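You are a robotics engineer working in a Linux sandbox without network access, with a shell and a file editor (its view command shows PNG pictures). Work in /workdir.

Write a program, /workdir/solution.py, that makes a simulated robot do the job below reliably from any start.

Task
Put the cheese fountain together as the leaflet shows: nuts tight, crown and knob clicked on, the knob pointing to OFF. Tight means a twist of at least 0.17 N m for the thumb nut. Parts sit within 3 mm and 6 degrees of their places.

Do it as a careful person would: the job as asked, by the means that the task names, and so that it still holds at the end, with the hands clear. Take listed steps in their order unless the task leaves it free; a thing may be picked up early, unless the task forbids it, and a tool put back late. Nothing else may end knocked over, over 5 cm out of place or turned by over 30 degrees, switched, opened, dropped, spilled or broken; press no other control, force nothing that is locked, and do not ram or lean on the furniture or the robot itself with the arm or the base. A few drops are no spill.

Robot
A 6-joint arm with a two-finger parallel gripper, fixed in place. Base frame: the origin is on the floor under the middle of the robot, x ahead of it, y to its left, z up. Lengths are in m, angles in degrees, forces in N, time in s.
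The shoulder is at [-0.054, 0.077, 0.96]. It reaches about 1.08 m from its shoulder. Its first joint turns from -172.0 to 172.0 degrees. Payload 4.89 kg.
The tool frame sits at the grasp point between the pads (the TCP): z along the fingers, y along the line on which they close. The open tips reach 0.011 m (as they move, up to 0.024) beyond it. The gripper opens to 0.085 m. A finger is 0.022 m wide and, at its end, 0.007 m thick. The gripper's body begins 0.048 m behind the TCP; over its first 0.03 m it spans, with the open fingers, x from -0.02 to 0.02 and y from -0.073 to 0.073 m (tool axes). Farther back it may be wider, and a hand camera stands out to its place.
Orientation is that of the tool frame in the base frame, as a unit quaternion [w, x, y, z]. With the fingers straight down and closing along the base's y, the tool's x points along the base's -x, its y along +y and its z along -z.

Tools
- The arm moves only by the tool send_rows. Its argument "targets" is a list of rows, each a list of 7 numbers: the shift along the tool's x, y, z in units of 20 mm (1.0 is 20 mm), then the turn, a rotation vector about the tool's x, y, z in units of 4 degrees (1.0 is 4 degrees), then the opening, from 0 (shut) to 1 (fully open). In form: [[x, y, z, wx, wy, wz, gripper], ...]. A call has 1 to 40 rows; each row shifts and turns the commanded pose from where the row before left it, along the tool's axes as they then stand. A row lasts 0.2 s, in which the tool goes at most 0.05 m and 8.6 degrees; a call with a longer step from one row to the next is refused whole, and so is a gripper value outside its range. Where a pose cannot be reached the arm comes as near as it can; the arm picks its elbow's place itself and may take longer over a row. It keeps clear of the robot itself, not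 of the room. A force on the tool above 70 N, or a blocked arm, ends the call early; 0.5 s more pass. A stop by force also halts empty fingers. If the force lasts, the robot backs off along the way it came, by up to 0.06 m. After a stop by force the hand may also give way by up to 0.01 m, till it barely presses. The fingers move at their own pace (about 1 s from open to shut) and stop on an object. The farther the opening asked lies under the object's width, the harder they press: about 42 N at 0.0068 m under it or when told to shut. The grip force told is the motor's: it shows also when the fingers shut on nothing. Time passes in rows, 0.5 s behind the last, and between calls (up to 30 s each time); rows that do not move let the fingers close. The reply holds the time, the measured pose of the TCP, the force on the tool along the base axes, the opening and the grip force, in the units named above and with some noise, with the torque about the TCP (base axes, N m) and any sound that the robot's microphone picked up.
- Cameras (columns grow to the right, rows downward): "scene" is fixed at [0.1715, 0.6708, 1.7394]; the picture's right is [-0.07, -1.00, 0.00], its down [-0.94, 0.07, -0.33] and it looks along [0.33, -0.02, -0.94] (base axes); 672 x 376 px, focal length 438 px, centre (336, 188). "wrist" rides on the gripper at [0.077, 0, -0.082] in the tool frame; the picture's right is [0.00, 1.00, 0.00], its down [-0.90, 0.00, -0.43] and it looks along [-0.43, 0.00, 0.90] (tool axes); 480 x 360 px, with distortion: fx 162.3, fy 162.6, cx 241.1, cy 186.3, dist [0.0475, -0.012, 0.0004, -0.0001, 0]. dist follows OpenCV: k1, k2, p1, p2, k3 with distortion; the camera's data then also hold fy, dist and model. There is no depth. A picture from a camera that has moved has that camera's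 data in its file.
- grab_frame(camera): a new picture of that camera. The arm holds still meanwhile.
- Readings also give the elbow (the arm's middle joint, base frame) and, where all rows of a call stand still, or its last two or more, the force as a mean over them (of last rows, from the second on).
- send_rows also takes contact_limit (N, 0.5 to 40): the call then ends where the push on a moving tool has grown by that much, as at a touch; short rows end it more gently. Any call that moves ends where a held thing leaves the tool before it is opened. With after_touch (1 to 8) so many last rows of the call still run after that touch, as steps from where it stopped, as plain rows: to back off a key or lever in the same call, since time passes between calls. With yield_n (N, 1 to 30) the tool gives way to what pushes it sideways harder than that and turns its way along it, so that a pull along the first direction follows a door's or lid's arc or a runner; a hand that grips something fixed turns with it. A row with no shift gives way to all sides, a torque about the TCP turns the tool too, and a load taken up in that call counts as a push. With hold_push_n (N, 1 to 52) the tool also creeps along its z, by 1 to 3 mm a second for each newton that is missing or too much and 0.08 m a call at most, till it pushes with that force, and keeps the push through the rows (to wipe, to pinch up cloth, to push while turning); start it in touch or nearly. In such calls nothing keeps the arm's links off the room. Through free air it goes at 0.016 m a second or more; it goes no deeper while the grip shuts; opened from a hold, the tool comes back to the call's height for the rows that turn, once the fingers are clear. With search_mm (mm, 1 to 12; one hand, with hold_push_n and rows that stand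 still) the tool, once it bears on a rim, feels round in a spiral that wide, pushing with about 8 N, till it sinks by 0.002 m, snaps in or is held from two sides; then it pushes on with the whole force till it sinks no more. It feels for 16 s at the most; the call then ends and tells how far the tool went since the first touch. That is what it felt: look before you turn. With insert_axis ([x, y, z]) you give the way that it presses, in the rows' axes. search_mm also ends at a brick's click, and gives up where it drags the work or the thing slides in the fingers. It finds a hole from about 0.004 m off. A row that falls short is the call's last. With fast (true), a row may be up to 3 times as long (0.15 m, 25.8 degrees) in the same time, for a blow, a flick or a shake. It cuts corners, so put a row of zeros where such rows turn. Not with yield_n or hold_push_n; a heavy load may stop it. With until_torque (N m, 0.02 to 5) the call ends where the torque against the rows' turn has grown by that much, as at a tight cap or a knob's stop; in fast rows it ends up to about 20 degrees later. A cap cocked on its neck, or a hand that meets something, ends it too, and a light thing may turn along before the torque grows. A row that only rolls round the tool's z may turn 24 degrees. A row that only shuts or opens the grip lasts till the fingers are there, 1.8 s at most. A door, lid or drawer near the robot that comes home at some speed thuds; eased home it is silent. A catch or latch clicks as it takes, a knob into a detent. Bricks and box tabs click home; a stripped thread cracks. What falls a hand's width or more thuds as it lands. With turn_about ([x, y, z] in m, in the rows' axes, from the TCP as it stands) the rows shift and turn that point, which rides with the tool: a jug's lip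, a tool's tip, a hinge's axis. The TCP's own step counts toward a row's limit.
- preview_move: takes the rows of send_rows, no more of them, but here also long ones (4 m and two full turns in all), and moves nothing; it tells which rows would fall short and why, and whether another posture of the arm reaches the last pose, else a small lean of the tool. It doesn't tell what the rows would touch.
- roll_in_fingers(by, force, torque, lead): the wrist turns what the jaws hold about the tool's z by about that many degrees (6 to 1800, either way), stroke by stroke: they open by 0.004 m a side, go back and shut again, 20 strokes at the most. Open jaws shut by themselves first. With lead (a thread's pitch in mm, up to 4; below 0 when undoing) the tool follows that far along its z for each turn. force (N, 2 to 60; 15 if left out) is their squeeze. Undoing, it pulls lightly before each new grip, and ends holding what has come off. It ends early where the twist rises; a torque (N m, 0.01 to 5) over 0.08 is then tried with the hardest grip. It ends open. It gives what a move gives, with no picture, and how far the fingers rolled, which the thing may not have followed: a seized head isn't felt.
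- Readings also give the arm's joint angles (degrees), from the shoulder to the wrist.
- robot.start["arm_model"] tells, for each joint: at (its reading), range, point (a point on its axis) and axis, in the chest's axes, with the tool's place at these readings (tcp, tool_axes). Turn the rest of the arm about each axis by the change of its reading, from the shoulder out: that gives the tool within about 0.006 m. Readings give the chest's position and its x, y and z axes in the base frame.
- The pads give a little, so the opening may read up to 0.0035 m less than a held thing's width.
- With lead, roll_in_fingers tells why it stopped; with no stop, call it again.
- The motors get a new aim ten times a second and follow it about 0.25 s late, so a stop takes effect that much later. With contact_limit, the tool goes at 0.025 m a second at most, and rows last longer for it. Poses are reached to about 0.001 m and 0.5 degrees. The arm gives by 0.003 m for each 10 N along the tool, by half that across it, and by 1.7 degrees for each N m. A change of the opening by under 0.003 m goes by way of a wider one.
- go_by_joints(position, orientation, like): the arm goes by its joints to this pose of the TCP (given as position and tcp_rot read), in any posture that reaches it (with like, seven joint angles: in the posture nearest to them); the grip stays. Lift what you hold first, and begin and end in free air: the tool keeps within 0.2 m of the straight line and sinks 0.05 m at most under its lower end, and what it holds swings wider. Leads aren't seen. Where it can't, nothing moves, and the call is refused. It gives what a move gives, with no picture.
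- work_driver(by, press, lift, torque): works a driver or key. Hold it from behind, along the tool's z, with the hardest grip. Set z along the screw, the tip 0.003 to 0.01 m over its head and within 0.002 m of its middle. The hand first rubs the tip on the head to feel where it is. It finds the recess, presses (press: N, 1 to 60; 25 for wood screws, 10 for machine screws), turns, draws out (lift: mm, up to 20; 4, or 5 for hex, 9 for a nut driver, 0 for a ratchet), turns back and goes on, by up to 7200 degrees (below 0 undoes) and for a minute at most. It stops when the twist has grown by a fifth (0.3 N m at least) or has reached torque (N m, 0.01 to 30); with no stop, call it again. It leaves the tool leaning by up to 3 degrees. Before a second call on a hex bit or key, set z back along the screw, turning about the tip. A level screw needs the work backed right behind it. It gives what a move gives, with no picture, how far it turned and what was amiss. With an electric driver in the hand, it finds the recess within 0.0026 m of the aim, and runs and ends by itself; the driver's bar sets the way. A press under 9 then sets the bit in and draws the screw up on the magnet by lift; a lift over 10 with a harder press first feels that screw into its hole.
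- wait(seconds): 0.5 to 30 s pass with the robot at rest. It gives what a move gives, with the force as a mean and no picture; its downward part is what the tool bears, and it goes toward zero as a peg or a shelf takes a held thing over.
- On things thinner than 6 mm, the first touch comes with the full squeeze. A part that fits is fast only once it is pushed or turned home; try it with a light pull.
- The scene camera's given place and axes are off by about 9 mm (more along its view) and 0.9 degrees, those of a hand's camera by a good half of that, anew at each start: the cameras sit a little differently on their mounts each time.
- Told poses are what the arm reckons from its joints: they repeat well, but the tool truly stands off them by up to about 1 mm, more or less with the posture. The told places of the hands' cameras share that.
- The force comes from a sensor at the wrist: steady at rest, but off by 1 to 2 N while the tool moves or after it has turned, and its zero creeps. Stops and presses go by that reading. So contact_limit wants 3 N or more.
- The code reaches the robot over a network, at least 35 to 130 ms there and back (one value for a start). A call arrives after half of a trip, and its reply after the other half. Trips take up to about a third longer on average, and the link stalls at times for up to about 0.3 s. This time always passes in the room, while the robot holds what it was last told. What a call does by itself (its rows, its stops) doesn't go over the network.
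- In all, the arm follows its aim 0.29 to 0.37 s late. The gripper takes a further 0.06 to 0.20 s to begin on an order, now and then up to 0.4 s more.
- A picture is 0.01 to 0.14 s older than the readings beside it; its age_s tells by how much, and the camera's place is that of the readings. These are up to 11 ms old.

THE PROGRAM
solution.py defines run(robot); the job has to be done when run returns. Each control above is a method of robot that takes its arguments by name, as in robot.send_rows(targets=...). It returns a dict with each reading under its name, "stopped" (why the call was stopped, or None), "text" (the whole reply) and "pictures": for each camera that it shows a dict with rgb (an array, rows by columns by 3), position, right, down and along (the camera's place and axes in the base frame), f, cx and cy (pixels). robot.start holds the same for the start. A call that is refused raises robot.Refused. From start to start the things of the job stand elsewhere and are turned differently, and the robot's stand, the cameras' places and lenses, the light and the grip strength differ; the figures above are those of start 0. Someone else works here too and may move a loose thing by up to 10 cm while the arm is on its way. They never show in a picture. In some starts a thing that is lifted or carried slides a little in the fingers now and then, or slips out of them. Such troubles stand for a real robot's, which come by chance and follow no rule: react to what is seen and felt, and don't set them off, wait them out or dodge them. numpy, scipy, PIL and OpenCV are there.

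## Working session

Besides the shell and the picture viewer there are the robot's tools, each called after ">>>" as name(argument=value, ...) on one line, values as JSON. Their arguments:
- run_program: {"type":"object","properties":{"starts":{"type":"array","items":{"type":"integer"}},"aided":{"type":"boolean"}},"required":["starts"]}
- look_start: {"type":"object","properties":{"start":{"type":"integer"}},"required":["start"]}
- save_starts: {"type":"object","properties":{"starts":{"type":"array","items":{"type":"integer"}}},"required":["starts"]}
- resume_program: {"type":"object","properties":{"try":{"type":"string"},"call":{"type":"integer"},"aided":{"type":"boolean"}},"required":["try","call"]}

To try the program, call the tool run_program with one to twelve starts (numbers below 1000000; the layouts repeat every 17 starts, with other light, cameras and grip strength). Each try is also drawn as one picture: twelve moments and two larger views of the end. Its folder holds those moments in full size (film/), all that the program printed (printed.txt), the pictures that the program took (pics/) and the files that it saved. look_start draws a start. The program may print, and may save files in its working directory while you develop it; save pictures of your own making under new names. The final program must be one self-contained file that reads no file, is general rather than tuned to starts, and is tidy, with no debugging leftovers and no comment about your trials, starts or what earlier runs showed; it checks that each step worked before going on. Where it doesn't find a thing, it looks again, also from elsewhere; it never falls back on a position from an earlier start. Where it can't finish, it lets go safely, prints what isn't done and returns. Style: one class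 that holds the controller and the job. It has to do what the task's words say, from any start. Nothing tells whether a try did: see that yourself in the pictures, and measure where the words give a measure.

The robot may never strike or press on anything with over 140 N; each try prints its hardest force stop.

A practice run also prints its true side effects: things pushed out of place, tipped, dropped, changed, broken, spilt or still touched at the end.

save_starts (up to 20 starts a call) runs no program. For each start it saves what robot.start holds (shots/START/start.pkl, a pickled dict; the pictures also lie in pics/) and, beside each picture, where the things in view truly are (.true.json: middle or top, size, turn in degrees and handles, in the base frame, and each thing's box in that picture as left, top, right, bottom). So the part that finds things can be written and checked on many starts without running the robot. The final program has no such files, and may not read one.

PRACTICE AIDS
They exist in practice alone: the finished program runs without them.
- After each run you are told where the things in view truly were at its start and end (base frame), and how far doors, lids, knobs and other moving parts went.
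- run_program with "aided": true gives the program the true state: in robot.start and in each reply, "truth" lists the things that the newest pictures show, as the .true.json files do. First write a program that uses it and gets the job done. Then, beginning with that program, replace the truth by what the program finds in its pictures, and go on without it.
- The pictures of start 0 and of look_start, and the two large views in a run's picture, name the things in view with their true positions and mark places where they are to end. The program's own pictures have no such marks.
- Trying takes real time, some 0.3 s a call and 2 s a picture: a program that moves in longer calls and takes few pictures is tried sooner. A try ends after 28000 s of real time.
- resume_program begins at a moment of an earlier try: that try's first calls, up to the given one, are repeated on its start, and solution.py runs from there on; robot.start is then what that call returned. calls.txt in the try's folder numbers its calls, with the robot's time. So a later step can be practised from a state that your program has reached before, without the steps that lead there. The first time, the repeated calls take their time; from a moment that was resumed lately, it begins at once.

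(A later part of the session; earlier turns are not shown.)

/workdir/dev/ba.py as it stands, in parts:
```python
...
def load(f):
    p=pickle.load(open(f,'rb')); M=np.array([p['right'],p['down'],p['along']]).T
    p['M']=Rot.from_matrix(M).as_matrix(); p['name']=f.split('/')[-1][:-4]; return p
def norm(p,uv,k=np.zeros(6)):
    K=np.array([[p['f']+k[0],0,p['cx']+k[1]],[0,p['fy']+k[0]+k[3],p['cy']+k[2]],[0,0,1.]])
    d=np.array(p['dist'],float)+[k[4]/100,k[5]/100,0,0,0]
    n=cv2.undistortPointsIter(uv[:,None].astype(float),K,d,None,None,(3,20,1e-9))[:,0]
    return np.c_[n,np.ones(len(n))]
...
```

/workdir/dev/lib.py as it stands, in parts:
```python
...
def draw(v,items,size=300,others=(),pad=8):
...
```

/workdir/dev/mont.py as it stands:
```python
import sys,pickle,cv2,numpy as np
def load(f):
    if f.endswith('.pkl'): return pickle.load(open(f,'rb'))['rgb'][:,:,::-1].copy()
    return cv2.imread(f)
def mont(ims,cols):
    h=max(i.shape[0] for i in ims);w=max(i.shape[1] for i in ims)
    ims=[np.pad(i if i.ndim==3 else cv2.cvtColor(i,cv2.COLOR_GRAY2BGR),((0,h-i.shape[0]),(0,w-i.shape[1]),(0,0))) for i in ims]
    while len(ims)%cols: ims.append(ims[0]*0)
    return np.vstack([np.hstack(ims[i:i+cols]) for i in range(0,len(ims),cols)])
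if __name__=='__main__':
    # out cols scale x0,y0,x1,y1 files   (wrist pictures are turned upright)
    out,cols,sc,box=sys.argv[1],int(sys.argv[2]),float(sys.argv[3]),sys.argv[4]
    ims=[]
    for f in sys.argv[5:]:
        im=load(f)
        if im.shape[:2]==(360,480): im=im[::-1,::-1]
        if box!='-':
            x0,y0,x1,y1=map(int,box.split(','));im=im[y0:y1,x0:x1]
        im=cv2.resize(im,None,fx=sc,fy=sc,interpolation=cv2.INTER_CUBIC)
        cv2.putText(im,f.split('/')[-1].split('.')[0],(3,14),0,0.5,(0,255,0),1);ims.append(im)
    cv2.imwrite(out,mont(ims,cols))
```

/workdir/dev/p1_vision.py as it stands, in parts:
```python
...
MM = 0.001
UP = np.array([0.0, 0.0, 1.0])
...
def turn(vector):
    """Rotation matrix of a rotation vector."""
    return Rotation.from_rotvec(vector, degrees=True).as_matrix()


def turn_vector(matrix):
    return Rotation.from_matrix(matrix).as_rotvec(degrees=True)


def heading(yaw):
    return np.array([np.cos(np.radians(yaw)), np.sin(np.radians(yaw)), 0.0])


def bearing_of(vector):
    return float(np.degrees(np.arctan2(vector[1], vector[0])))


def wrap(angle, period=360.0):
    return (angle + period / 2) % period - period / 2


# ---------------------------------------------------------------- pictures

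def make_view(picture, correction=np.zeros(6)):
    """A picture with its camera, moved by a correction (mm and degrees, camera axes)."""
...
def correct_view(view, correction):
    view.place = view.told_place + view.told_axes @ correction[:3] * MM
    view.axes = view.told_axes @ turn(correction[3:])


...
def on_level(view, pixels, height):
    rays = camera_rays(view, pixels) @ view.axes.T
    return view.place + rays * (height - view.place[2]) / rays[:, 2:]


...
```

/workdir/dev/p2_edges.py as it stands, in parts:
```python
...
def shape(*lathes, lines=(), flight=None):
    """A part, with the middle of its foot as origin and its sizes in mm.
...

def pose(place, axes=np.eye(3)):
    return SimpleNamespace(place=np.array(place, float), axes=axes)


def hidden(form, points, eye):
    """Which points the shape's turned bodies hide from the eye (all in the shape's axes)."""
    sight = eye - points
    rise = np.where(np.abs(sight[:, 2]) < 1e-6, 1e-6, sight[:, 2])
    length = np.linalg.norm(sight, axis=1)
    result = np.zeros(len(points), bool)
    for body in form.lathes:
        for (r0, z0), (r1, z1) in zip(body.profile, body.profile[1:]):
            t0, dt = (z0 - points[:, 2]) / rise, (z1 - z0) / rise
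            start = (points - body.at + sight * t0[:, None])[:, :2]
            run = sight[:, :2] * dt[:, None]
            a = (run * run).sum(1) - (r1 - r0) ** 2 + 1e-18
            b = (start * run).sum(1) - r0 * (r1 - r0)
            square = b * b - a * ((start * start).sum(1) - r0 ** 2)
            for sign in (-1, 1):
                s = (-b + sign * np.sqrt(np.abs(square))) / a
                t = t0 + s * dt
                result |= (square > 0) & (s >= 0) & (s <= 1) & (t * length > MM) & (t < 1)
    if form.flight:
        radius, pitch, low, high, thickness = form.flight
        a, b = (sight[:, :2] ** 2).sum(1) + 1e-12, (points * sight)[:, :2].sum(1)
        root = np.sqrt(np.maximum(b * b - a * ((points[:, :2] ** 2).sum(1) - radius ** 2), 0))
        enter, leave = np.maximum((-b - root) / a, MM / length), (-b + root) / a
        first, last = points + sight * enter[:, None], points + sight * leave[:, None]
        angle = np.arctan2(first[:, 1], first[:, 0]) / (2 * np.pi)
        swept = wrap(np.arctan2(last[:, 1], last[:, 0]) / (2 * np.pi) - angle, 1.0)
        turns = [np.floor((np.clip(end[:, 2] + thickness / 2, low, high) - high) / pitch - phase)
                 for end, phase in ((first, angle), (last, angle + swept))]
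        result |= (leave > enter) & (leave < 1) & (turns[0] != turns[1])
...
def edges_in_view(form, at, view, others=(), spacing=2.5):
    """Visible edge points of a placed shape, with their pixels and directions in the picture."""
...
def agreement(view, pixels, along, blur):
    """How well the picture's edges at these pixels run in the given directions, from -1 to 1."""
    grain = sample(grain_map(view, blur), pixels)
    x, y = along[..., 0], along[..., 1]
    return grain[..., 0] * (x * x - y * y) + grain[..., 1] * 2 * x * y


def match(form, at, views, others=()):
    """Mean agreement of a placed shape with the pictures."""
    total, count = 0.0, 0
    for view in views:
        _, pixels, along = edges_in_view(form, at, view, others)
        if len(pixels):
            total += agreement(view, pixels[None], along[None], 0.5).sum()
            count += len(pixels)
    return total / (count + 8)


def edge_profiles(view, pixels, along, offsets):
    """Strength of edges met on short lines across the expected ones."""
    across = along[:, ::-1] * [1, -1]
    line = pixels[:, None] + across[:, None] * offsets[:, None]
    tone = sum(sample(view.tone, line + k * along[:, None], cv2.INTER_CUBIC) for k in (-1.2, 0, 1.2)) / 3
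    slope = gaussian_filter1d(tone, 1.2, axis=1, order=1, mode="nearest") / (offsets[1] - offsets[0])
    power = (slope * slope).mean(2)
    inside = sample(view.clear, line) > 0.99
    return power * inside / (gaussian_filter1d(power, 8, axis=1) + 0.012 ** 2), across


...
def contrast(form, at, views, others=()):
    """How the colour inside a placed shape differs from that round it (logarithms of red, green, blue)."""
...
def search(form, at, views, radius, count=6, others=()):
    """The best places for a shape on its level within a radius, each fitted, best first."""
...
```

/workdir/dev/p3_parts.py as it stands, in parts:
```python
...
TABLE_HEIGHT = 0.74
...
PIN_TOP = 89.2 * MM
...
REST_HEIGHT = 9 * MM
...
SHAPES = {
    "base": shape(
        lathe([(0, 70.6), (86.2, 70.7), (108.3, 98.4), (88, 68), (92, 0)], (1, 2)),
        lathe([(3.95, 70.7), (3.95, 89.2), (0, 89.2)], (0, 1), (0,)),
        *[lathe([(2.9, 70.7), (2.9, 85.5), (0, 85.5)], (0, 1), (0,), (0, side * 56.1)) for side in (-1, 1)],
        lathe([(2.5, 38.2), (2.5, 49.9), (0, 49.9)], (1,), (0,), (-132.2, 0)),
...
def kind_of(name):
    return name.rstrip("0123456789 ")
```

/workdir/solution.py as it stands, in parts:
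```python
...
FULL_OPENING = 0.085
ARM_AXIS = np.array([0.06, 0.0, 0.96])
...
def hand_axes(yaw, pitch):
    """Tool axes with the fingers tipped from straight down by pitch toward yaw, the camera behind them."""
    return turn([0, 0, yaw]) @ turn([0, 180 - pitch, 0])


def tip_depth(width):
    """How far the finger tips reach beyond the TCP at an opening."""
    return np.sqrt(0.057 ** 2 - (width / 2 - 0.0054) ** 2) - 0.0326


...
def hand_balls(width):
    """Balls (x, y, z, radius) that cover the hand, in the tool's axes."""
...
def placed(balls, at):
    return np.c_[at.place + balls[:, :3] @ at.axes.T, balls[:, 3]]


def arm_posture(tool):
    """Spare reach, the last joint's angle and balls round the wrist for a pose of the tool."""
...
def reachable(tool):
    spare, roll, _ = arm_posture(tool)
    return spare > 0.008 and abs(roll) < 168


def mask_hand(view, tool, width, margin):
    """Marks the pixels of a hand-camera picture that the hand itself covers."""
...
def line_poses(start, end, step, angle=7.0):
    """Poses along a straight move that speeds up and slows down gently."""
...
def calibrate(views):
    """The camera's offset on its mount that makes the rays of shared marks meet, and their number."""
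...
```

```bash
cd /workdir/dev && python3 - <<'EOF'
s=open('p2_edges.py').read()
a=s.index('def match('); b=s.index('def edge_profiles(')
s=s[:a]+'''def match(form, at, views, others=()):
    """Agreement of a placed shape with the pictures; edges of each direction count alike."""
    total, count = np.zeros(4), np.full(4, 3.0)
    for view in views:
        _, pixels, along = edges_in_view(form, at, view, others)
        if len(pixels):
            group = np.round(np.arctan2(along[:, 1], along[:, 0]) * 4 / np.pi).astype(int) % 4
            total += np.bincount(group, agreement(view, pixels[None], along[None], 0.5)[0], 4)
            count += np.bincount(group, None, 4)
    return np.mean(total / count)


'''+s[b:]
open('p2_edges.py','w').write(s)
EOF
export OMP_NUM_THREADS=1; (for s in 3 8; do python3 m9.py $s; done > /tmp/a.txt &  for s in 10 15; do python3 m9.py $s; done > /tmp/b.txt; wait); cat /tmp/a.txt /tmp/b.txt | sed 's/\[[^]]*\]//g' | paste -sd' ' | sed 's/  */ /g'
cat > m10.py <<'EOF'
from lib import *
L=pickle.load(open('../runs/007_start0/log.pkl','rb'))
G=L[0]
for l in L[:60]:
    print(l[0],np.round(l[1]*1000,2),np.round(l[3]*1000,1),np.round(turn_vector(l[2]@G[2].T),2),np.round(turn_vector(l[6]@G[6].T),2))
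EOF
python3 m10.py
```

```text
3 base 0.48 rest 0.70 | 0.47cro 0.43? tower 0.36 | 0.24? 0.17cup nut 0.55 0.55 | 0.35cro 0.32kno large 0.56 | 0.43? 0.41? medium 0.53 | 0.37? 0.36? small 0.61 | 0.38? 0.33cro crown 0.56 | 0.42? 0.40? bearin 0.56 | 0.38kno 0.33nut knob 0.65 | 0.50cro 0.49bea cup 0.53 0.54 | 0.27? 0.24? 49 8 base 0.51 rest 0.69 | 0.53cro 0.43? tower 0.45 | 0.24? 0.18cup nut 0.53 0.54 | 0.42cro 0.34res large 0.56 | 0.44? 0.42? medium 0.53 | 0.42? 0.37? small 0.63 | 0.38? 0.38cro crown 0.59 | 0.40? 0.39? bearin 0.53 0.53 | 0.38kno 0.38? knob 0.60 | 0.54nut 0.52nut cup 0.56 0.53 0.48 0.49 | 0.31? 0.29? 51 10 base 0.46 rest 0.67 | 0.48cro 0.42? tower 0.39 | 0.17cup 0.13cup nut 0.55 0.55 | 0.36kno 0.36cro large 0.56 | 0.35? 0.34? medium 0.53 | 0.36? 0.35? small 0.64 | 0.34med 0.32? crown 0.55 | 0.38lar 0.34? bearin 0.55 0.55 | 0.38kno 0.32nut knob 0.63 | 0.54nut 0.50nut cup 0.52 0.56 0.54 0.38 | 0.25? 0.24? 53 15 base 0.47 rest 0.69 | 0.41cro 0.37? tower 0.41 | 0.23? 0.15cup nut 0.56 0.56 | 0.32cro 0.30kno large 0.57 | 0.42? 0.41? medium 0.53 | 0.36? 0.35lar small 0.62 | 0.35med 0.31cro crown 0.50 | 0.36? 0.34? bearin 0.47 | 0.37kno 0.33nut knob 0.62 | 0.53nut 0.52nut cup 0.49 0.49 0.51 0.45 | 0.30? 0.29? 49
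go [ 440.  660. 1000.] [439.7 660.  999.4] [0. 0. 0.] [0. 0. 0.]
yaw [ 440.  660. 1000.] [439.6 660.  999.5] [0. 0. 0.] [ 0.02 -0.01 -0.01]
yaw [ 440.  660. 1000.] [439.6 660.  999.4] [-0.    0.    0.15] [ 0.02 -0.01 -0.01]
yaw [ 440.  660. 1000.] [439.7 659.9 999.5] [-0.   0.   0.3] [-0.   -0.01  0.47]
yaw [ 440.  660. 1000.] [439.6 660.  999.5] [-0.    0.    0.45] [-0.   -0.01  0.47]
yaw [ 440.  660. 1000.] [439.6 659.9 999.5] [0.  0.  0.6] [-0.   -0.01  0.47]
yaw [ 440.  660. 1000.] [439.7 659.9 999.5] [-0.    0.    0.75] [ 0.01 -0.02  0.97]
yaw [ 440.  660. 1000.] [439.7 659.9 999.5] [ 0.  -0.   0.9] [ 0.02 -0.02  0.97]
yaw [ 440.  660. 1000.] [439.7 659.9 999.5] [-0.    0.    1.05] [ 0.02 -0.02  0.97]
yaw [ 440.  660. 1000.] [439.7 659.9 999.5] [-0.  -0.   1.2] [ 0.02 -0.02  0.97]
yaw [ 440.  660. 1000.] [439.8 659.8 999.5] [0.   0.   1.35] [ 0.01 -0.02  1.48]
yaw [ 440.  660. 1000.] [439.7 659.9 999.5] [-0.  -0.   1.5] [ 0.   -0.02  1.48]
yaw [ 440.  660. 1000.] [439.7 659.9 999.5] [-0.    0.    1.65] [ 0.   -0.02  1.48]
pitch [ 440.  660. 1000.] [439.3 660.1 999.5] [0. 0. 0.] [0.05 0.02 0.04]
pitch [ 440.  660. 1000.] [439.4 660.  999.5] [ 0.12 -0.09  0.  ] [0.05 0.01 0.03]
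pitch [ 440.  660. 1000.] [439.5 660.  999.5] [ 0.25 -0.17 -0.  ] [0.04 0.01 0.03]
pitch [ 440.  660. 1000.] [439.5 659.9 999.5] [ 0.37 -0.26  0.  ] [ 0.54 -0.03  0.02]
pitch [ 440.  660. 1000.] [439.4 659.9 999.5] [ 0.49 -0.34  0.  ] [ 0.54 -0.03  0.03]
pitch [ 440.  660. 1000.] [439.4 659.9 999.5] [ 0.61 -0.43  0.  ] [ 0.54 -0.03  0.03]
pitch [ 440.  660. 1000.] [440.1 659.5 999.1] [ 0.74 -0.52  0.  ] [ 0.85 -0.39  0.03]
pitch [ 440.  660. 1000.] [440.1 659.6 999.2] [ 0.86 -0.6   0.  ] [ 0.86 -0.4   0.03]
pitch [ 440.  660. 1000.] [440.1 659.6 999.2] [ 0.98 -0.69  0.  ] [ 0.86 -0.4   0.03]
pitch [ 440.  660. 1000.] [440.1 659.5 999.2] [ 1.11 -0.77  0.  ] [ 0.86 -0.4   0.03]
pitch [ 440.  660. 1000.] [440.  659.5 999.1] [ 1.23 -0.86 -0.  ] [ 1.34 -0.94  0.03]
pitch [ 440.  660. 1000.] [440.  659.5 999.1] [ 1.35 -0.95  0.  ] [ 1.33 -0.94  0.03]
pos [440.41 659.31 998.62] [440.5 658.7 998. ] [0. 0. 0.] [0.02 0.03 0.03]
pos [ 438.55  660.94 1001.24] [ 438.2  661.1 1001.2] [0. 0. 0.] [ 0.02 -0.    0.02]
pos [ 440.32  660.69 1000.13] [ 440.4  660.8 1000.2] [0. 0. 0.] [0.02 0.02 0.03]
pos [441.31 660.95 998.51] [441.4 660.9 998. ] [0. 0. 0.] [0.03 0.03 0.03]
pos [ 441.07  658.6  1000.69] [ 441.   658.9 1000.3] [0. 0. 0.] [0.02 0.01 0.04]
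pos [ 439.03  661.09 1000.12] [ 439.1  661.  1000.1] [0. 0. 0.] [0.02 0.03 0.05]
pos [439.4  659.77 998.58] [438.9 659.7 997.9] [0. 0. 0.] [0.03 0.01 0.02]
pos [ 438.87  660.51 1000.44] [ 438.8  659.8 1000. ] [0. 0. 0.] [0.03 0.02 0.02]
pos [ 440.35  659.65 1001.49] [ 440.2  659.7 1001.1] [0. 0. 0.] [0.02 0.03 0.03]
pos [ 441.44  660.56 1000.45] [ 441.1  660.5 1000. ] [0. 0. 0.] [0.02 0.03 0.04]
pos [440.57 659.67 998.91] [441.1 659.5 998.8] [0. 0. 0.] [0.04 0.02 0.03]
pos [440.66 660.08 999.43] [441.  659.6 998.7] [0. 0. 0.] [0.04 0.02 0.03]
pos [ 439.96  661.17 1001.3 ] [ 439.7  660.6 1000.9] [0. 0. 0.] [0.03 0.02 0.04]
pos [439.57 660.21 999.47] [440.  659.6 998.8] [0. 0. 0.] [0.04 0.03 0.03]
pos [440.28 659.51 999.67] [440.  659.7 998.9] [0. 0. 0.] [0.03 0.03 0.03]
pos [ 441.17  659.18 1000.37] [440.9 659.7 999.7] [0. 0. 0.] [0.03 0.   0.05]
pos [ 438.75  661.   1000.86] [ 438.7  660.8 1001. ] [0. 0. 0.] [0.02 0.01 0.05]
pos [439.22 661.13 998.68] [439.  660.7 998.8] [0. 0. 0.] [0.02 0.02 0.04]
pos [439.51 658.95 999.85] [ 439.9  658.7 1000.1] [0. 0. 0.] [ 0.04 -0.    0.03]
pos [440.89 659.19 998.66] [440.7 658.5 997.9] [0. 0. 0.] [0.04 0.03 0.02]
rot [ 440.  660. 1000.] [439.8 660.  999.1] [-0.19 -0.6  -0.82] [-0.02 -0.5  -0.46]
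rot [ 440.  660. 1000.] [ 439.9  659.9 1000.3] [ 0.16 -0.4   0.34] [ 0.01 -0.48  0.43]
rot [ 440.  660. 1000.] [440.  659.8 999.2] [-0.6   0.88 -0.27] [-0.54  1.16 -0.23]
rot [ 440.  660. 1000.] [440.2 659.8 999.5] [-0.79  0.26  0.85] [-0.58  0.48  0.88]
rot [ 440.  660. 1000.] [440.1 659.9 999.5] [-0.12  0.91 -0.  ] [-0.1   0.89 -0.05]
rot [ 440.  660. 1000.] [440.2 659.8 999.5] [-0.15  0.24  0.99] [-0.14  0.39  0.92]
rot [ 440.  660. 1000.] [440.  659.7 999.4] [ 0.9  -0.08  0.52] [0.99 0.3  0.44]
rot [ 440.  660. 1000.] [439.9 659.9 999.6] [-0.01  0.06  0.57] [-0.01  0.37  0.46]
rot [ 440.  660. 1000.] [440.  659.9 999.5] [-0.17  0.47  0.42] [-0.    0.37  0.45]
rot [ 440.  660. 1000.] [439.7 659.7 999.3] [ 0.86 -0.77  0.46] [ 0.91 -0.7   0.45]
rot [ 440.  660. 1000.] [440.1 659.7 999.9] [ 0.85  0.94 -0.97] [ 1.03  1.08 -0.71]
rot [ 440.  660. 1000.] [440.3 659.5 999.9] [0.73 0.96 0.91] [1.03 1.09 0.77]
rot [ 440.  660. 1000.] [ 440.2  659.8 1000. ] [-0.7   0.95  0.78] [-0.49  1.2   0.77]
rot [ 440.  660. 1000.] [ 439.2  660.  1000.3] [ 0.64 -0.04 -0.54] [ 0.76 -0.04 -0.5 ]
rot [ 440.  660. 1000.] [440.1 659.6 999.8] [ 0.6   0.85 -0.47] [ 0.8   0.97 -0.52]
```

```bash
cd /workdir/dev && python3 - <<'EOF'
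s=open('p2_edges.py').read()
s=s.replace('''def pose(place, axes=np.eye(3)):
    return SimpleNamespace(place=np.array(place, float), axes=axes)


''','')
open('p2_edges.py','w').write(s)
s=open('p1_vision.py').read()
s=s.replace('''

# ---------------------------------------------------------------- pictures''','''

def pose(place, axes=np.eye(3)):
    return SimpleNamespace(place=np.array(place, float), axes=axes)


def shifted(at, by):
    return pose(at.place + by, at.axes)


def swung(at, vector, pivot):
    return pose(pivot + turn(vector) @ (at.place - pivot), turn(vector) @ at.axes)


def joined(frame, at):
    """A pose that is given in a frame, in that frame's own surroundings."""
    return pose(frame.place + frame.axes @ at.place, frame.axes @ at.axes)


def seen_from(frame, at):
    return pose((at.place - frame.place) @ frame.axes, frame.axes.T @ at.axes)


def tilt_of(at):
    return float(np.degrees(np.arccos(np.clip(at.axes[2, 2], -1, 1))))


def yaw_of(at):
    return bearing_of(at.axes[:, 1]) - 90


# ---------------------------------------------------------------- pictures''')
open('p1_vision.py','w').write(s)
EOF
cat > p5_room.py <<'EOF'


# ---------------------------------------------------------------- room to move

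def line_gaps(points, starts, ends):
    run, toward = ends - starts, points[:, None] - starts
    share = np.clip((toward * run).sum(2) / (run * run).sum(1), 0, 1)
    return np.linalg.norm(toward - share[..., None] * run, axis=2).min(1)


def gaps(form, at, balls):
    """Distance of each ball from the surface of a placed shape."""
    local = (balls[:, :3] - at.place) @ at.axes
    profiles = [(body.at, body.profile) for body in form.lathes]
    if form.flight:
        profiles.append((0, np.array([[form.flight[0], level] for level in form.flight[2:4]])))
    result = [line_gaps(np.c_[np.hypot(*(local - middle)[:, :2].T), local[:, 2]], profile[:-1], profile[1:])
              for middle, profile in profiles]
    if form.lines:
        result.append(line_gaps(local, *np.moveaxis(form.lines, 1, 0)))
    return np.min(result, 0) - balls[:, 3]


def room_gaps(room, balls):
    """Distance of each ball from the table and from whatever may stand round the kit's work area."""
    ahead, left, height = ((balls[:, :3] - room.place) @ room.axes).T
    beyond = [(0.29 - ahead, 0.28), (0.335 - left, 0.18), (left + 0.41, 0.08)]
    return np.min([height] + [np.maximum(inside, height - top) for inside, top in beyond], 0) - balls[:, 3]


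def part_balls(form):
    """Small balls on the outer edges of a shape."""
    spokes = np.array([heading(yaw) for yaw in range(0, 360, 20)])
    points = [radius * spokes + height * UP for radius, height in form.lathes[0].profile]
    points = np.vstack(points + [np.linspace(*line, 8) for line in form.lines])
    return np.c_[points, np.full(len(points), MM)]


def grip(width, gap, across, level, pitches):
    """How to hold a part: its width, the free gap at each finger, where its axis leaves the pads'
    end (along the tool's x) and how high over its foot (all in mm), and the pitches that suit, best first."""
    return SimpleNamespace(width=width * MM, opening=min(FULL_OPENING, (width + 2 * gap) * MM), level=level * MM,
                           point=np.array([across * MM, 0, tip_depth(width * MM)]), pitches=pitches)


GRIPS = {
    "auger": grip(26.6, 12, 10, 128, (35, 45)),
    "tower": grip(36.4, 10, 10, 139, (45, 52, 58)),
    "nut": grip(23.6, 7, 3, 8, (30, 24)),
    "large tier": grip(55, 7, 11, 27.3, (47,)),
    "medium tier": grip(50, 7, 11, 23.3, (44,)),
    "small tier": grip(45, 7, 11, 20, (35, 28)),
    "crown": grip(57, 7, 5, 12, (25, 18)),
    "bearing": grip(15.2, 10, 4, 18, (25, 18)),
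    "knob": grip(29.2, 6, 1, 5, (12, 6)),
}


def tool_for(name, place, yaw, pitch):
    """The tool's pose that holds an upright part at a place."""
    how, axes = GRIPS[kind_of(name)], hand_axes(yaw, pitch)
    return pose(place + how.level * UP - axes @ how.point, axes)


def hand_yaw(tool):
    """The hand's yaw, counted on through the range of the last joint."""
    middle = bearing_of(tool.place - ARM_AXIS) - 10
    return middle + wrap(yaw_of(tool) - middle)


def within_reach(tool):
    """The pose, drawn toward the robot as far as the arm's length calls for."""
    inward = -heading(bearing_of(tool.place - ARM_AXIS))
    for _ in range(40):
        if arm_posture(tool)[0] > 0.012:
            break
        tool = shifted(tool, 0.01 * inward)
    return tool
EOF
cat > p6_job.py <<'EOF'


# ---------------------------------------------------------------- the job

SURVEY = [(-0.12, 0, 0.34, 0, 5), (-0.10, -0.18, 0.29, 0, 10), (-0.02, -0.18, 0.28, 0, 40),
          (-0.10, -0.20, 0.27, -80, 5), (-0.12, 0.08, 0.25, -50, 20), (-0.06, 0.14, 0.25, 0, 40),
          (-0.16, 0.16, 0.27, 30, 10), (-0.10, -0.10, 0.27, 90, 5), (-0.16, 0, 0.25, 150, 0)]
LOOSE_THINGS = [("rest", 1), ("tower", 1), ("bearing", 1), ("knob", 1), ("small tier", 1), ("medium tier", 1),
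                ("large tier", 1), ("nut", 2), ("crown", 1), ("cup", 4)]
LEAST_SCORE = {"base": 0.3, "tower": 0.28, "rest": 0.5, "auger": 0.2}


class FountainBuilder:
    """Drives the arm and does the job. A step that cannot go on raises RuntimeError."""

    def __init__(self, robot):
        self.robot = robot
        self.take(robot.start)
        self.aim = self.tool
        self.opening = FULL_OPENING
        self.correction = np.zeros(6)
        self.things = {}
        self.room = None
        self.held = None
        self.in_hand = None

    # ------------------------------------------------------------ moving

    def take(self, reply):
        w, *xyz = reply["tcp_rot"]
        self.reply = reply
        self.tool = pose(reply["position"], Rotation.from_quat([*xyz, w]).as_matrix())
        self.width = min(max(reply["grip_width"], 0.0), FULL_OPENING)

    def send(self, poses, **options):
        """Runs the tool through poses and tells whether it got to the last of them."""
        for first in range(0, len(poses), 40):
            path = [self.aim] + poses[first:first + 40]
            steps = [seen_from(a, b) for a, b in zip(path, path[1:])]
            rows = [np.r_[step.place / 0.02, turn_vector(step.axes) / 4, self.opening / FULL_OPENING].tolist()
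                    for step in steps]
            self.take(self.robot.send_rows(targets=rows, **options))
            if self.reply["stopped"]:
                on_line = "row's line" in self.reply["stopped"]
                self.aim = nearest_on(path, self.tool) if on_line else self.tool
                return False
            self.aim = path[-1]
        return True

    def slide(self, goal, step=0.01, **options):
        return self.send(line_poses(self.aim, goal, step) + [goal], **options)

    def set_opening(self, opening):
        self.opening = float(np.clip(opening, 0, FULL_OPENING))
        self.send([self.aim] * 2)

    def balls(self, width=None):
        balls = hand_balls(self.width if width is None else width)
        if self.held:
            balls = np.vstack([balls, placed(part_balls(SHAPES[kind_of(self.held)]), self.in_hand)])
        return balls

    def clearance(self, tools, balls, skip=(), room=True):
        """The least distance to anything known of balls that ride with the tool through poses."""
        balls = np.vstack([part for tool in tools for part in (placed(balls, tool), arm_posture(tool)[2])])
        least = [gaps(SHAPES[kind_of(name)], at, balls).min() for name, at in self.things.items() if name not in skip]
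        return min(least + [room_gaps(self.room, balls[room | (balls[:, 3] > 0.008)]).min()])

    def route(self, goal, balls):
        """Way points of the lowest free way to a pose."""
        start, best = self.aim, None
        need = min(0.02, *(self.clearance([end], balls) - 0.002 for end in (start, goal)))
        lowest = min(start.place[2], goal.place[2])
        for level in [0.0, *np.arange(lowest + 0.02, 1.3, 0.02)]:
            up, over = (within_reach(shifted(end, (level - end.place[2]) * UP)) if level > end.place[2] else end
                        for end in (start, goal))
            points = [start, up, *turn_points(up, over), over, goal]
            points = [b for a, b in zip([None] + points, points) if a is not b]
            path = [at for a, b in zip(points, points[1:]) for at in line_poses(a, b, 0.015, 6)]
            if all(arm_posture(at)[0] > 0.002 and abs(arm_posture(at)[1]) < 171 for at in path):
                room = self.clearance(path, balls)
                if room >= need:
                    return points
                if room > 0.003 and (best is None or room > best[0] + MM):
                    best = room, points
        if best is None:
            raise RuntimeError("there is no free way for the hand")
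        return best[1]

    def travel(self, goal, opening=None):
        balls = self.balls() if opening is None else np.vstack([self.balls(), self.balls(opening)])
        points = self.route(goal, balls)
        if opening is not None:
            self.opening = opening
        step, angle = (0.03, 6) if self.held else (0.045, 8)
        if not self.send([at for a, b in zip(points, points[1:]) for at in line_poses(a, b, step, angle)] + [goal]):
            raise RuntimeError(f"the hand was stopped on its way ({self.reply['stopped']})")

    # ------------------------------------------------------------ looking

    def look(self, margin=0.003):
        view = make_view(self.robot.grab_frame(camera="wrist")["pictures"]["wrist"], self.correction)
        view.tool = self.tool
        mask_hand(view, self.tool, self.width, margin)
        return view

    def screens(self, *skip):
        """The things that are large enough to hide others."""
        things = dict(self.things)
        if self.held:
            things[self.held] = joined(self.tool, self.in_hand)
        return [(SHAPES[kind_of(name)], at) for name, at in things.items()
                if name not in skip and (name in ("base", "tower", self.held) or "tier" in name)]

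    def find_base(self):
        view = make_view(self.robot.grab_frame(camera="scene")["pictures"]["scene"])
        bowl = shape(SHAPES["base"].lathes[0])
        place = search(bowl, pose(on_level(view, view.centre, TABLE_HEIGHT)[0]), [view], 0.45, 3)[0].place
        return best_turn(SHAPES["base"], pose(place), [view], range(0, 360, 2))

    def survey(self):
        self.room = self.things["base"] = self.find_base()
        self.slide(pose([*self.aim.place[:2], 1.1], self.aim.axes), 0.04)
        views = []
        for *place, yaw, pitch in SURVEY:
            self.slide(joined(self.room, pose(place, hand_axes(yaw, pitch))), 0.045)
            views.append(self.look(0.009))
        self.correction, _ = calibrate(views)
        for view in views:
            correct_view(view, self.correction)
            mask_hand(view, view.tool, self.width, 0.003)
        base = search(SHAPES["base"], self.room, views, 0.05, 2)[0]
        base = best_turn(SHAPES["base"], base, views, range(-10, 11, 2))
        self.room = self.things["base"] = fit(SHAPES["base"], base, views, (5, 5, 5, 0, 0, 3))
        middle = joined(self.room, pose([-0.04, -0.03, 0])).place
        for kind, count in LOOSE_THINGS:
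            found = self.candidates(kind, middle, 0.38, views[:7])[:count]
            for number, at in enumerate(found):
                self.things[f"{kind} {number + 1}" if count > 1 else kind] = at

    def candidates(self, kind, middle, radius, views):
        """Where things of a kind may stand, apart from those known, best first."""
        form, screens, found = SHAPES[kind], self.screens(), []
        for at in search(shape(form.lathes[0]), pose(middle), views, radius, 12, screens[:1]):
            if kind == "tower":
                at = best_turn(form, at, views, range(0, 180, 3), screens)
            found.append(fit(form, at, views, (3, 3, 0, 0, 0, 3 * (kind == "tower")), screens))
        taken = [(at.place, footprint(name)) for name, at in self.things.items() if at.place[2] < middle[2] + 0.02]
        result = []
        for at in sorted(found, key=lambda one: -one.score):
            free = all(np.linalg.norm((at.place - place)[:2]) > size + footprint(kind) - 0.005 for place, size in taken)
            if free and self.looks_right(kind, at, views):
                result.append(at)
                taken.append((at.place, footprint(kind)))
        return result

    def looks_right(self, kind, at, views):
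        red, green, _ = contrast(shape(SHAPES[kind].lathes[0]), at, views)
        return at.score > LEAST_SCORE.get(kind, 0.36) and (kind == "cup" or (red - green > 0.25) == (kind in ("knob", "bearing")))

    # ------------------------------------------------------------ picking up

    def plan_hand(self, name, place, yaws, pitches, rise, skip=()):
        """The hand's yaw and pitch with the most room for holding a part at a place and over it."""
        how, best = GRIPS[kind_of(name)], None
        balls = np.vstack([hand_balls(how.opening), hand_balls(how.width)])
        for rank, pitch in enumerate(pitches):
            for yaw, cost in yaws:
                tools = [shifted(tool_for(name, place, yaw, pitch), up * UP) for up in np.linspace(0, rise, 4)]
                if reachable(tools[0]) and reachable(tools[-1]):
                    room = self.clearance(tools, balls, (name, *skip), room=False)
                    merit = min(room, 0.008) / MM + min(room, 0.02) / 0.006 - cost - rank
                    if room > 0.002 and (best is None or merit > best[0]):
                        best = merit, yaw, pitch
        if best is None:
            raise RuntimeError(f"the hand has no room at the {name}")
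        return best[1:]


def run(robot):
    FountainBuilder(robot).build()
EOF
cat >> p5_room.py <<'EOF'


def turn_points(start, end):
    """A half-way point where a large turn of the hand could otherwise take the wrong way round."""
    change = hand_yaw(end) - hand_yaw(start)
    if abs(change) < 120:
        return []
    return [within_reach(pose((start.place + end.place) / 2, turn(change / 2 * UP) @ start.axes))]


def nearest_on(path, at):
    """The pose along a path that is nearest to a given one."""
    def change(a, b):
        return np.r_[b.place - a.place, 0.002 * turn_vector(b.axes @ a.axes.T)]

    options = []
    for start, end in zip(path, path[1:]):
        run = change(start, end)
        run *= np.clip(change(start, at) @ run / (run @ run + 1e-15), 0, 1)
        options.append(pose(start.place + run[:3], turn(run[3:] / 0.002) @ start.axes))
    return min(options, key=lambda one: np.linalg.norm(change(one, at)))


def yaws_about(middle, span, step=6):
    """Yaws round a preferred one, each with its cost."""
    return [(middle + change, abs(change) / 45) for change in range(-span, span + 1, step)]
EOF
cat >> p3_parts.py <<'EOF'


def footprint(name):
    """The radius that a thing takes up on the table."""
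    return max(radius for radius, height in SHAPES[kind_of(name)].lathes[0].profile if height < 0.04)
EOF
cat >> p2_edges.py <<'EOF'


def best_turn(form, at, views, angles, others=()):
    """The pose, turned about its own axis by the angle at which the shape matches best."""
    return max((pose(at.place, at.axes @ turn(angle * UP)) for angle in angles),
               key=lambda one: match(form, one, views, others))
EOF
cat > harness.py <<'EOF'


import pickle,base64,re,time,traceback,sys
np.set_printoptions(precision=2,suppress=True,linewidth=200)
LOG=[];REC={'views':{},'fits':[],'states':{}};CALL=[0]
def log(*a): LOG.append(' '.join(str(x) for x in a))
def ps(at): return '%s t%s y%.1f'%(np.round(at.place*1000,1),np.round(np.degrees(at.axes[:2,2]),1),yaw_of(at))+(' s%.2f'%at.score if hasattr(at,'score') else '')
class Spy:
    def __init__(s,r): s.r=r;s.start=r.start;s.Refused=r.Refused;s.truth=None
    def __getattr__(s,n):
        def f(**k):
            o=getattr(s.r,n)(**k);CALL[0]+=1
            fr=sys._getframe(1);names=[]
            while fr and len(names)<4 and fr.f_code.co_name!='run': names.append(fr.f_code.co_name);fr=fr.f_back
            if o.get('truth'): s.truth=o['truth']
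            if 'position' in o:
                log('#%d'%CALL[0],'%.0fs'%o['t'],'<'.join(x for x in names if x!='send'),len(k.get('targets',[])),{a:b for a,b in k.items() if a not in('targets','insert_axis')} or '',np.round(np.array(o['position'])*1000,1),'F',o.get('mean force',o['force']),'T',o['wrist_torque'],'w%.1f g%.0f'%(o['grip_width']*1000,o['grasp_force']),(o['stopped'] or '')[:70],{a:b for a,b in o.items() if a not in('stopped','text','t','position','tcp_rot','force','mean force','wrist_torque','grip_width','grasp_force','joint angles','truth','pictures','elbow','chest position','chest axes')} or '')
                REC.setdefault('text',{})[CALL[0]]=o['text']
            elif n=='grab_frame':
                REC.setdefault('truth',{})[CALL[0]]=o.get('truth')
            return o
        return f
_make_view=make_view
def make_view(p,*a):
    v=_make_view(p,*a);v.call=CALL[0];REC['views'][v.call]=v;return v
_fit=fit
def fit(form,at,views,*a,**k):
    r=_fit(form,at,views,*a,**k);who=sys._getframe(1).f_code.co_name
    kind=[n for n,f in SHAPES.items() if f is form]
    if kind and who not in('search','candidates','<listcomp>','<genexpr>'):
        REC['fits'].append((kind[0],r.place,r.axes,[v.call for v in views],r.score,who));log('   fit',who,kind[0],[v.call for v in views],ps(r),'d',np.round((r.place-at.place)*1000,1))
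    return r
KEEP=('aim','opening','correction','things','room','held','in_hand','done','extra')
class Dev(FountainBuilder):
    def __init__(s,robot,state=None):
        super().__init__(Spy(robot));s.extra={}
        if state:
            n,d=pickle.loads(base64.b64decode(state));s.__dict__.update(d);CALL[0]=n
    def mark(s,name):
        REC['states'][name]=base64.b64encode(pickle.dumps((CALL[0],{k:getattr(s,k) for k in KEEP if hasattr(s,k)}))).decode();log('== MARK',name,CALL[0])
    def true(s,*names):
        for t in s.robot.truth or []:
            if any(n in t['name'] for n in names): log('   TRUE',t['name'],t['centre'],'yaw',t['yaw'],'tilt',t['tilt'],t['foot_top_z'])
def run(robot):
    d=Dev(robot,STATE)
    try: experiment(d)
    except Exception: log(traceback.format_exc());print(traceback.format_exc()[-600:])
    d.mark('end')
    open('log.txt','w').write('\n'.join(LOG)+'\n')
    REC['views']={c:{k:(cv2.imencode('.png',x)[1] if k=='rgb' else cv2.imencode('.png',(x*255).astype(np.uint8))[1] if k=='clear' else x) for k,x in v.__dict__.items() if k not in('tone','grain')} for c,v in REC['views'].items()}
    pickle.dump(REC,open('rec.pkl','wb'))
EOF
cat > build.py <<'EOF'
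# build.py experiment.py [run mark]
import sys,glob,pickle,base64,os
os.chdir(os.path.dirname(os.path.abspath(__file__)))
src=''.join(open(f).read() for f in sorted(glob.glob('p[0-9]_*.py')))
if len(sys.argv)>1:
    st=None
    if len(sys.argv)>2:
        d=glob.glob('../runs/'+sys.argv[2]+('' if '_' in sys.argv[2] else '*'))[0];st=pickle.load(open(d+'/rec.pkl','rb'))['states'][sys.argv[3]];print('resume',d[8:],'call',pickle.loads(base64.b64decode(st))[0])
    src+=open('harness.py').read()+'STATE=%r\n'%st+open(sys.argv[1]).read()
compile(src,'solution.py','exec');open('../solution.py','w').write(src)
EOF
cat >> lib.py <<'EOF'
def rec(run):
    d=glob.glob(f'{_d}/../runs/'+run+('' if '_' in run else '*'))[0];R=pickle.load(open(d+'/rec.pkl','rb'))
    for c,x in R['views'].items():
        v=SimpleNamespace(**x);v.rgb=cv2.imdecode(v.rgb,1);v.clear=cv2.imdecode(v.clear,0).astype(np.float32)/255;v.name=str(c)
        v.tone=cv2.GaussianBlur(np.log(v.rgb.astype(np.float32) + 40), (0, 0), 0.6);R['views'][c]=v
    return R
EOF
cat > show.py <<'EOF'
# show.py run size cols call[:kind] ...   (no kind: whole picture)
from lib import *
R=rec(sys.argv[1]);size=int(sys.argv[2]);ims=[]
for a in sys.argv[4:]:
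    c,*k=a.split(':');v=R['views'][int(c)]
    if k:
        it=[]
        for kk in k:
            f=[f for f in R['fits'] if f[0].startswith(kk) and int(c) in f[3]][-1];it.append((SHAPES[f[0]],pose(f[1],f[2])))
        ims.append(draw(v,it,size))
    else:
        im=(255*(v.rgb[:,:,::-1]/255)**0.8).astype(np.uint8)
        if im.shape[0]==360: im=im[::-1,::-1]
        im=cv2.resize(im,None,fx=size/im.shape[0],fy=size/im.shape[0],interpolation=cv2.INTER_CUBIC);cv2.putText(im,c,(3,14),0,0.5,(0,255,255),1);ims.append(im)
cv2.imwrite(_d+'/../v/a.png' if '_d' in dir() else '/workdir/v/a.png',mont(ims,int(sys.argv[3])))
EOF
cat > x1.py <<'EOF'
def experiment(s):
    s.survey()
    for n,a in s.things.items(): log(n,ps(a))
    s.mark('survey')
    name='auger';how=GRIPS[name];rest=s.things['rest']
    at=shifted(rest,REST_HEIGHT*UP)
    yaw,pitch=s.plan_hand(name,at.place,yaws_about(bearing_of(at.place-ARM_AXIS),90),how.pitches,0.05,('rest',));log(yaw,pitch)
    g=tool_for(name,at.place,yaw,pitch)
    s.travel(shifted(g,-0.07*g.axes[:,2]),how.opening)
    v=[s.look()]
    rest=fit(SHAPES['rest'],rest,v,(3,3,0,0,0,0))
    at=best_turn(SHAPES[name],shifted(rest,REST_HEIGHT*UP),v,range(0,360,15))
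    at=fit(SHAPES[name],at,v,(1,1,0,2,2,20))
    s.slide(g,contact_limit=4)
    v.append(s.look());at=fit(SHAPES[name],at,v,(1,1,0.5,2,2,20));s.true('auger')
    s.mark('at auger')
    s.set_opening(how.width+0.004);s.set_opening(0)
    v=[s.look()];at=fit(SHAPES[name],at,v,(1,1,0.3,2,2,20));s.true('auger')
    for i in range(4): s.slide(shifted(s.aim,0.006*UP),0.003)
    s.slide(shifted(s.aim,0.02*UP))
    v=[s.look()];at=fit(SHAPES[name],shifted(at,0.044*UP),v,(1,1,0.3,2,2,20));s.true('auger')
    s.held=name;s.in_hand=seen_from(s.tool,at);log('in hand',ps(s.in_hand));s.things.pop('rest')
    s.mark('held')
    base=s.things['base']
    g=tool_for(name,base.place+(PIN_TOP+0.03)*UP,yaw_of(base),pitch)
    s.travel(g);vs=[]
    for dz in (0,-0.012,-0.012):
        s.slide(shifted(s.aim,dz*UP));v=[s.look()];vs+=v
        fit(SHAPES['base'],base,v,(3,3,0,0,0,2),s.screens('base'))
        at=fit(SHAPES[name],joined(s.tool,s.in_hand),v,(1,1,0.3,2,2,20))
    s.things['base']=fit(SHAPES['base'],base,vs,(3,3,1,0,0,2),s.screens('base'));s.in_hand=seen_from(s.tool,at);s.true('auger','base')
    s.mark('over pin')
EOF
python3 build.py x1.py
```

```text
(no output)
```

>>> run_program(starts=[0], aided=true)

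```text
start 0: the program ran to its end; ended at 91 s after 40 calls; force stops 0; side effects: fountain auger is still touched; picture: runs/008_start0/film.png
truly, at the start (base frame, m): fountain base middle [0.465, 0.741, 0.789], turned -45.0 degrees; auger middle [0.667, 0.576, 0.839], turned -48.0 degrees; fountain tower middle [0.698, 0.658, 0.824], turned -42.0 degrees; large fountain tier middle [0.387, 0.94, 0.758], turned -45.0 degrees; medium fountain tier middle [0.265, 0.866, 0.756], turned -44.0 degrees; small fountain tier middle [0.279, 0.708, 0.755], turned -46.0 degrees; auger bearing middle [0.584, 0.477, 0.757], turned 8.0 degrees; thumb nut middle [0.494, 0.497, 0.751], turned 20.0 degrees; thumb nut middle [0.494, 0.563, 0.751], turned 146.0 degrees; fountain crown middle [0.583, 0.628, 0.753], turned -60.0 degrees; heat knob middle [0.383, 0.575, 0.749], turned -103.0 degrees
truly, at the end (base frame, m): fountain base middle [0.465, 0.741, 0.789], turned -45.0 degrees; auger middle [0.483, 0.759, 0.926], turned -46.0 degrees; fountain tower middle [0.698, 0.658, 0.824], turned -42.0 degrees; large fountain tier middle [0.387, 0.94, 0.758], turned -45.0 degrees; medium fountain tier middle [0.265, 0.866, 0.756], turned -44.0 degrees; small fountain tier middle [0.279, 0.708, 0.755], turned -46.0 degrees; fountain crown middle [0.583, 0.628, 0.753], turned -60.0 degrees; heat knob middle [0.383, 0.575, 0.749], turned -103.0 degrees; fountain leaflet middle [0.636, 0.965, 0.873], turned -48.0 degrees; auger rest middle [0.667, 0.576, 0.754], turned -48.0 degrees; mild dip cup middle [0.723, 0.507, 0.774], turned 55.0 degrees; hot dip cup middle [0.79, 0.568, 0.774], turned -45.0 degrees; mild dip cup middle [0.665, 0.438, 0.774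], turned 105.0 degrees
truly, parts that move: mini oven timer dial turns from 0 (shut) to 270 (open) degrees: 0 at the start, 0 to 0 on the way, 0 at the end
```

```bash
cd /workdir && cat runs/008*/log.txt
```

```text
#2 3s slide<survey<experiment 5  [ 189.1  430.8 1099.5] F [-0.7, 0.3, 0.0] T [-0.05, -0.12, -0.01] w85.1 g0  {"joints allow a turn about the tool's z of": [120.0, -230.0]}
#3 5s slide<survey<experiment 10  [ 387.8  669.8 1079.6] F [2.4, -0.6, -0.9] T [0.1, 0.34, 0.02] w85.1 g0  {"joints allow a turn about the tool's z of": [160.0, -180.0]}
#5 8s slide<survey<experiment 8  [ 531.1  558.8 1029.7] F [1.2, 0.1, -0.6] T [0.01, 0.2, 0.01] w85.1 g0  {"joints allow a turn about the tool's z of": [180.0, -160.0]}
#7 10s slide<survey<experiment 8  [ 585.7  616.7 1020.2] F [-0.7, 1.6, 2.5] T [-0.35, 0.08, -0.13] w85.1 g0  {"joints allow a turn about the tool's z of": [180.0, -170.0]}
#9 14s slide<survey<experiment 16  [ 545.1  545.7 1010. ] F [-2.4, 0.6, 1.6] T [-0.09, -0.34, 0.04] w85.1 g0  {"joints allow a turn about the tool's z of": [100.0, -240.0]}
#11 17s slide<survey<experiment 10  [329.3 725.8 989.7] F [-1.9, 0.5, 1.7] T [-0.07, -0.18, 0.01] w85.1 g0  {"joints allow a turn about the tool's z of": [100.0, -240.0]}
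#13 20s slide<survey<experiment 11  [327.8 809.6 990.2] F [-0.1, 1.4, 2.4] T [-0.3, 0.13, -0.08] w85.1 g0  {"joints allow a turn about the tool's z of": [160.0, -190.0]}
#15 22s slide<survey<experiment 10  [ 244.   752.3 1010.1] F [3.9, 1.0, -1.4] T [-0.06, 0.57, 0.02] w85.1 g0  {"joints allow a turn about the tool's z of": [180.0, -160.0]}
#17 26s slide<survey<experiment 12  [ 473.5  614.6 1009.7] F [6.5, 0.2, -2.8] T [0.02, 1.01, -0.03] w85.1 g0  {"joints allow a turn about the tool's z of": [260.0, -80.0]}
#19 29s slide<survey<experiment 12  [359.4 641.3 990.6] F [8.0, -0.7, -2.8] T [0.14, 1.21, -0.1] w85.1 g0  {"joints allow a turn about the tool's z of": [310.0, -30.0]}
   fit survey base [4, 6, 8, 10, 12, 14, 16, 18, 20] [481.  757.7 740.4] t[ 0. -0.] y45.2 s0.48 d [ 0.1 -0.2  0.4]
base [481.  757.7 740.4] t[ 0. -0.] y45.2 s0.48
rest [666.2 575.5 740.4] t[-0. -0.] y0.0 s0.68
tower [696.9 657.6 740.4] t[0. 0.] y48.1 s0.39
bearing [583.3 477.1 740.4] t[ 0. -0.] y-0.0 s0.50
knob [382.5 574.9 740.4] t[-0.  0.] y0.0 s0.62
small tier [278.8 707.2 740.4] t[0. 0.] y0.0 s0.62
medium tier [263.9 865.3 740.4] t[-0.  0.] y0.0 s0.56
large tier [385.4 938.9 740.4] t[-0.  0.] y-0.0 s0.54
nut 1 [493.2 563.  740.4] t[-0. -0.] y0.0 s0.57
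nut 2 [493.2 496.9 740.4] t[-0. -0.] y-0.0 s0.52
crown [581.9 627.4 740.4] t[ 0. -0.] y-0.0 s0.51
cup 1 [721.8 507.6 740.4] t[-0. -0.] y0.0 s0.55
cup 2 [663.9 438.6 740.4] t[-0. -0.] y0.0 s0.53
cup 3 [597.9 381.9 740.4] t[-0. -0.] y0.0 s0.51
== MARK survey 20
43.509940355869816 35
#21 64s travel<experiment 26  [632.8 543.9 959.4] F [-0.4, 1.3, 1.4] T [-0.23, 0.06, -0.09] w50.3 g0  {"joints allow a turn about the tool's z of": [180.0, -160.0]}
   fit experiment rest [22] [666.4 575.3 740.4] t[-0. -0.] y0.0 s0.59 d [ 0.2 -0.2 -0. ]
   fit experiment auger [22] [667.7 576.7 749.4] t[-1.  -1.1] y-37.7 s0.38 d [1.4 1.5 0. ]
#23 69s slide<experiment 11 {'contact_limit': 4} [661.2 571.6 902.4] F [0.2, -0.2, 0.3] T [0.0, 0.02, 0.04] w50.3 g0  {"joints allow a turn about the tool's z of": [180.0, -160.0]}
   fit experiment auger [22, 24] [669.2 578.4 749.4] t[-1.4 -1.5] y-23.9 s0.38 d [ 1.5  1.7 -0. ]
   TRUE auger [0.667, 0.576, 0.839] yaw -48.0 tilt 0 [0.749, 0.93]
   TRUE auger bearing [0.584, 0.477, 0.757] yaw 8.0 tilt 0 [0.74, 0.774]
   TRUE auger rest [0.667, 0.576, 0.754] yaw -48.0 tilt 0 [0.74, 0.769]
== MARK at auger 24
#25 70s set_opening<experiment 2  [661.2 571.5 902.4] F [0.1, -0.2, 0.22] T [0.0, 0.02, 0.03] w30.3 g0  {"joints allow a turn about the tool's z of": [180.0, -160.0]}
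#26 72s set_opening<experiment 2  [661.2 571.5 902.5] F [0.13, -0.2, 0.35] T [0.06, -0.03, 0.03] w26.3 g42  {"joints allow a turn about the tool's z of": [180.0, -160.0]}
   fit experiment auger [27] [669.1 578.2 749.4] t[-1.3 -1. ] y-31.8 s0.40 d [-0.  -0.2  0. ]
   TRUE auger [0.667, 0.576, 0.84] yaw -48.0 tilt 0 [0.749, 0.93]
   TRUE auger bearing [0.584, 0.477, 0.757] yaw 8.0 tilt 0 [0.74, 0.774]
   TRUE auger rest [0.667, 0.576, 0.754] yaw -48.0 tilt 0 [0.74, 0.769]
#28 74s slide<experiment 6  [661.1 571.6 908.6] F [0.4, 0.0, -1.0] T [0.03, 0.0, 0.02] w26.3 g42  {"joints allow a turn about the tool's z of": [180.0, -160.0]}
#29 76s slide<experiment 6  [661.4 571.5 914.5] F [-0.2, -0.1, -1.4] T [0.07, -0.09, -0.02] w26.3 g42  {"joints allow a turn about the tool's z of": [180.0, -160.0]}
#30 78s slide<experiment 6  [661.5 571.6 920.1] F [0.3, -0.8, -0.7] T [0.1, 0.01, 0.05] w26.3 g42  {"joints allow a turn about the tool's z of": [180.0, -160.0]}
#31 79s slide<experiment 6  [661.8 571.5 925.6] F [0.4, -0.1, -0.8] T [0.02, 0.03, 0.02] w26.3 g42  {"joints allow a turn about the tool's z of": [180.0, -160.0]}
#32 81s slide<experiment 6  [661.7 571.7 946. ] F [0.1, -0.4, -1.6] T [0.12, -0.06, 0.02] w26.3 g42  {"joints allow a turn about the tool's z of": [180.0, -160.0]}
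   fit experiment auger [33] [669.5 578.2 793.2] t[-1.4 -1.1] y-22.7 s0.38 d [ 0.4 -0.  -0.2]
   TRUE auger [0.667, 0.576, 0.883] yaw -48.0 tilt 0 [0.792, 0.973]
   TRUE auger bearing [0.584, 0.477, 0.757] yaw 8.0 tilt 0 [0.74, 0.774]
   TRUE auger rest [0.667, 0.576, 0.754] yaw -48.0 tilt 0 [0.74, 0.769]
in hand [ 79.2  -0.4 131. ] t[-31.3   0.1] y62.5
== MARK held 33
#34 86s travel<experiment 21  [ 477.4  753.7 1012.4] F [0.5, -0.5, -0.2] T [0.06, 0.06, 0.06] w26.3 g42  {"joints allow a turn about the tool's z of": [160.0, -180.0]}
#35 88s slide<experiment 2  [ 477.4  753.7 1012.5] F [0.27, -0.64, -0.39] T [0.08, 0.07, 0.09] w26.3 g42  {"joints allow a turn about the tool's z of": [160.0, -180.0]}
   fit experiment base [36] [481.9 758.2 740.4] t[ 0. -0.] y45.6 s0.44 d [0.9 0.5 0. ]
   fit experiment auger [36] [485.3 761.8 859.7] t[-1.5 -1.7] y-17.3 s0.41 d [ 0.4  0.6 -0.1]
#37 89s slide<experiment 5  [ 477.5  754.  1000.7] F [0.1, -0.3, -0.5] T [0.04, -0.01, 0.03] w26.3 g42  {"joints allow a turn about the tool's z of": [160.0, -180.0]}
   fit experiment base [38] [481.7 757.9 740.4] t[ 0. -0.] y47.7 s0.43 d [0.6 0.2 0. ]
   fit experiment auger [38] [485.5 762.2 847.9] t[-1.6 -1.8] y-15.8 s0.41 d [ 0.5  0.6 -0.1]
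#39 91s slide<experiment 5  [477.3 753.8 988.6] F [0.6, -0.9, -0.7] T [0.14, 0.05, 0.09] w26.3 g42  {"joints allow a turn about the tool's z of": [160.0, -180.0]}
   fit experiment base [40] [481.9 758.1 740.4] t[ 0. -0.] y45.4 s0.43 d [0.9 0.4 0. ]
   fit experiment auger [40] [485.8 762.2 835.8] t[-1.4 -1.6] y-12.1 s0.42 d [ 1.   0.8 -0.1]
   fit experiment base [36, 38, 40] [481.9 758.1 740.7] t[ 0. -0.] y45.8 s0.46 d [0.8 0.4 0.2]
   TRUE fountain base [0.465, 0.741, 0.789] yaw -45.0 tilt 0 [0.74, 0.838]
   TRUE auger [0.483, 0.759, 0.926] yaw -46.0 tilt 0 [0.835, 1.016]
   TRUE auger bearing [0.584, 0.477, 0.757] yaw 8.0 tilt 0 [0.74, 0.774]
   TRUE auger rest [0.667, 0.576, 0.754] yaw -48.0 tilt 0 [0.74, 0.769]
== MARK over pin 40
== MARK end 40
```

```bash
cd /workdir/dev && sed -i "s/'chest position','chest axes')/'chest position','chest axes') and 'joints allow' not in a/" harness.py && python3 show.py 008 600 3 22:auger 24:auger 27:auger 40:auger 40:base 38:base
```

```text
(no output)
```

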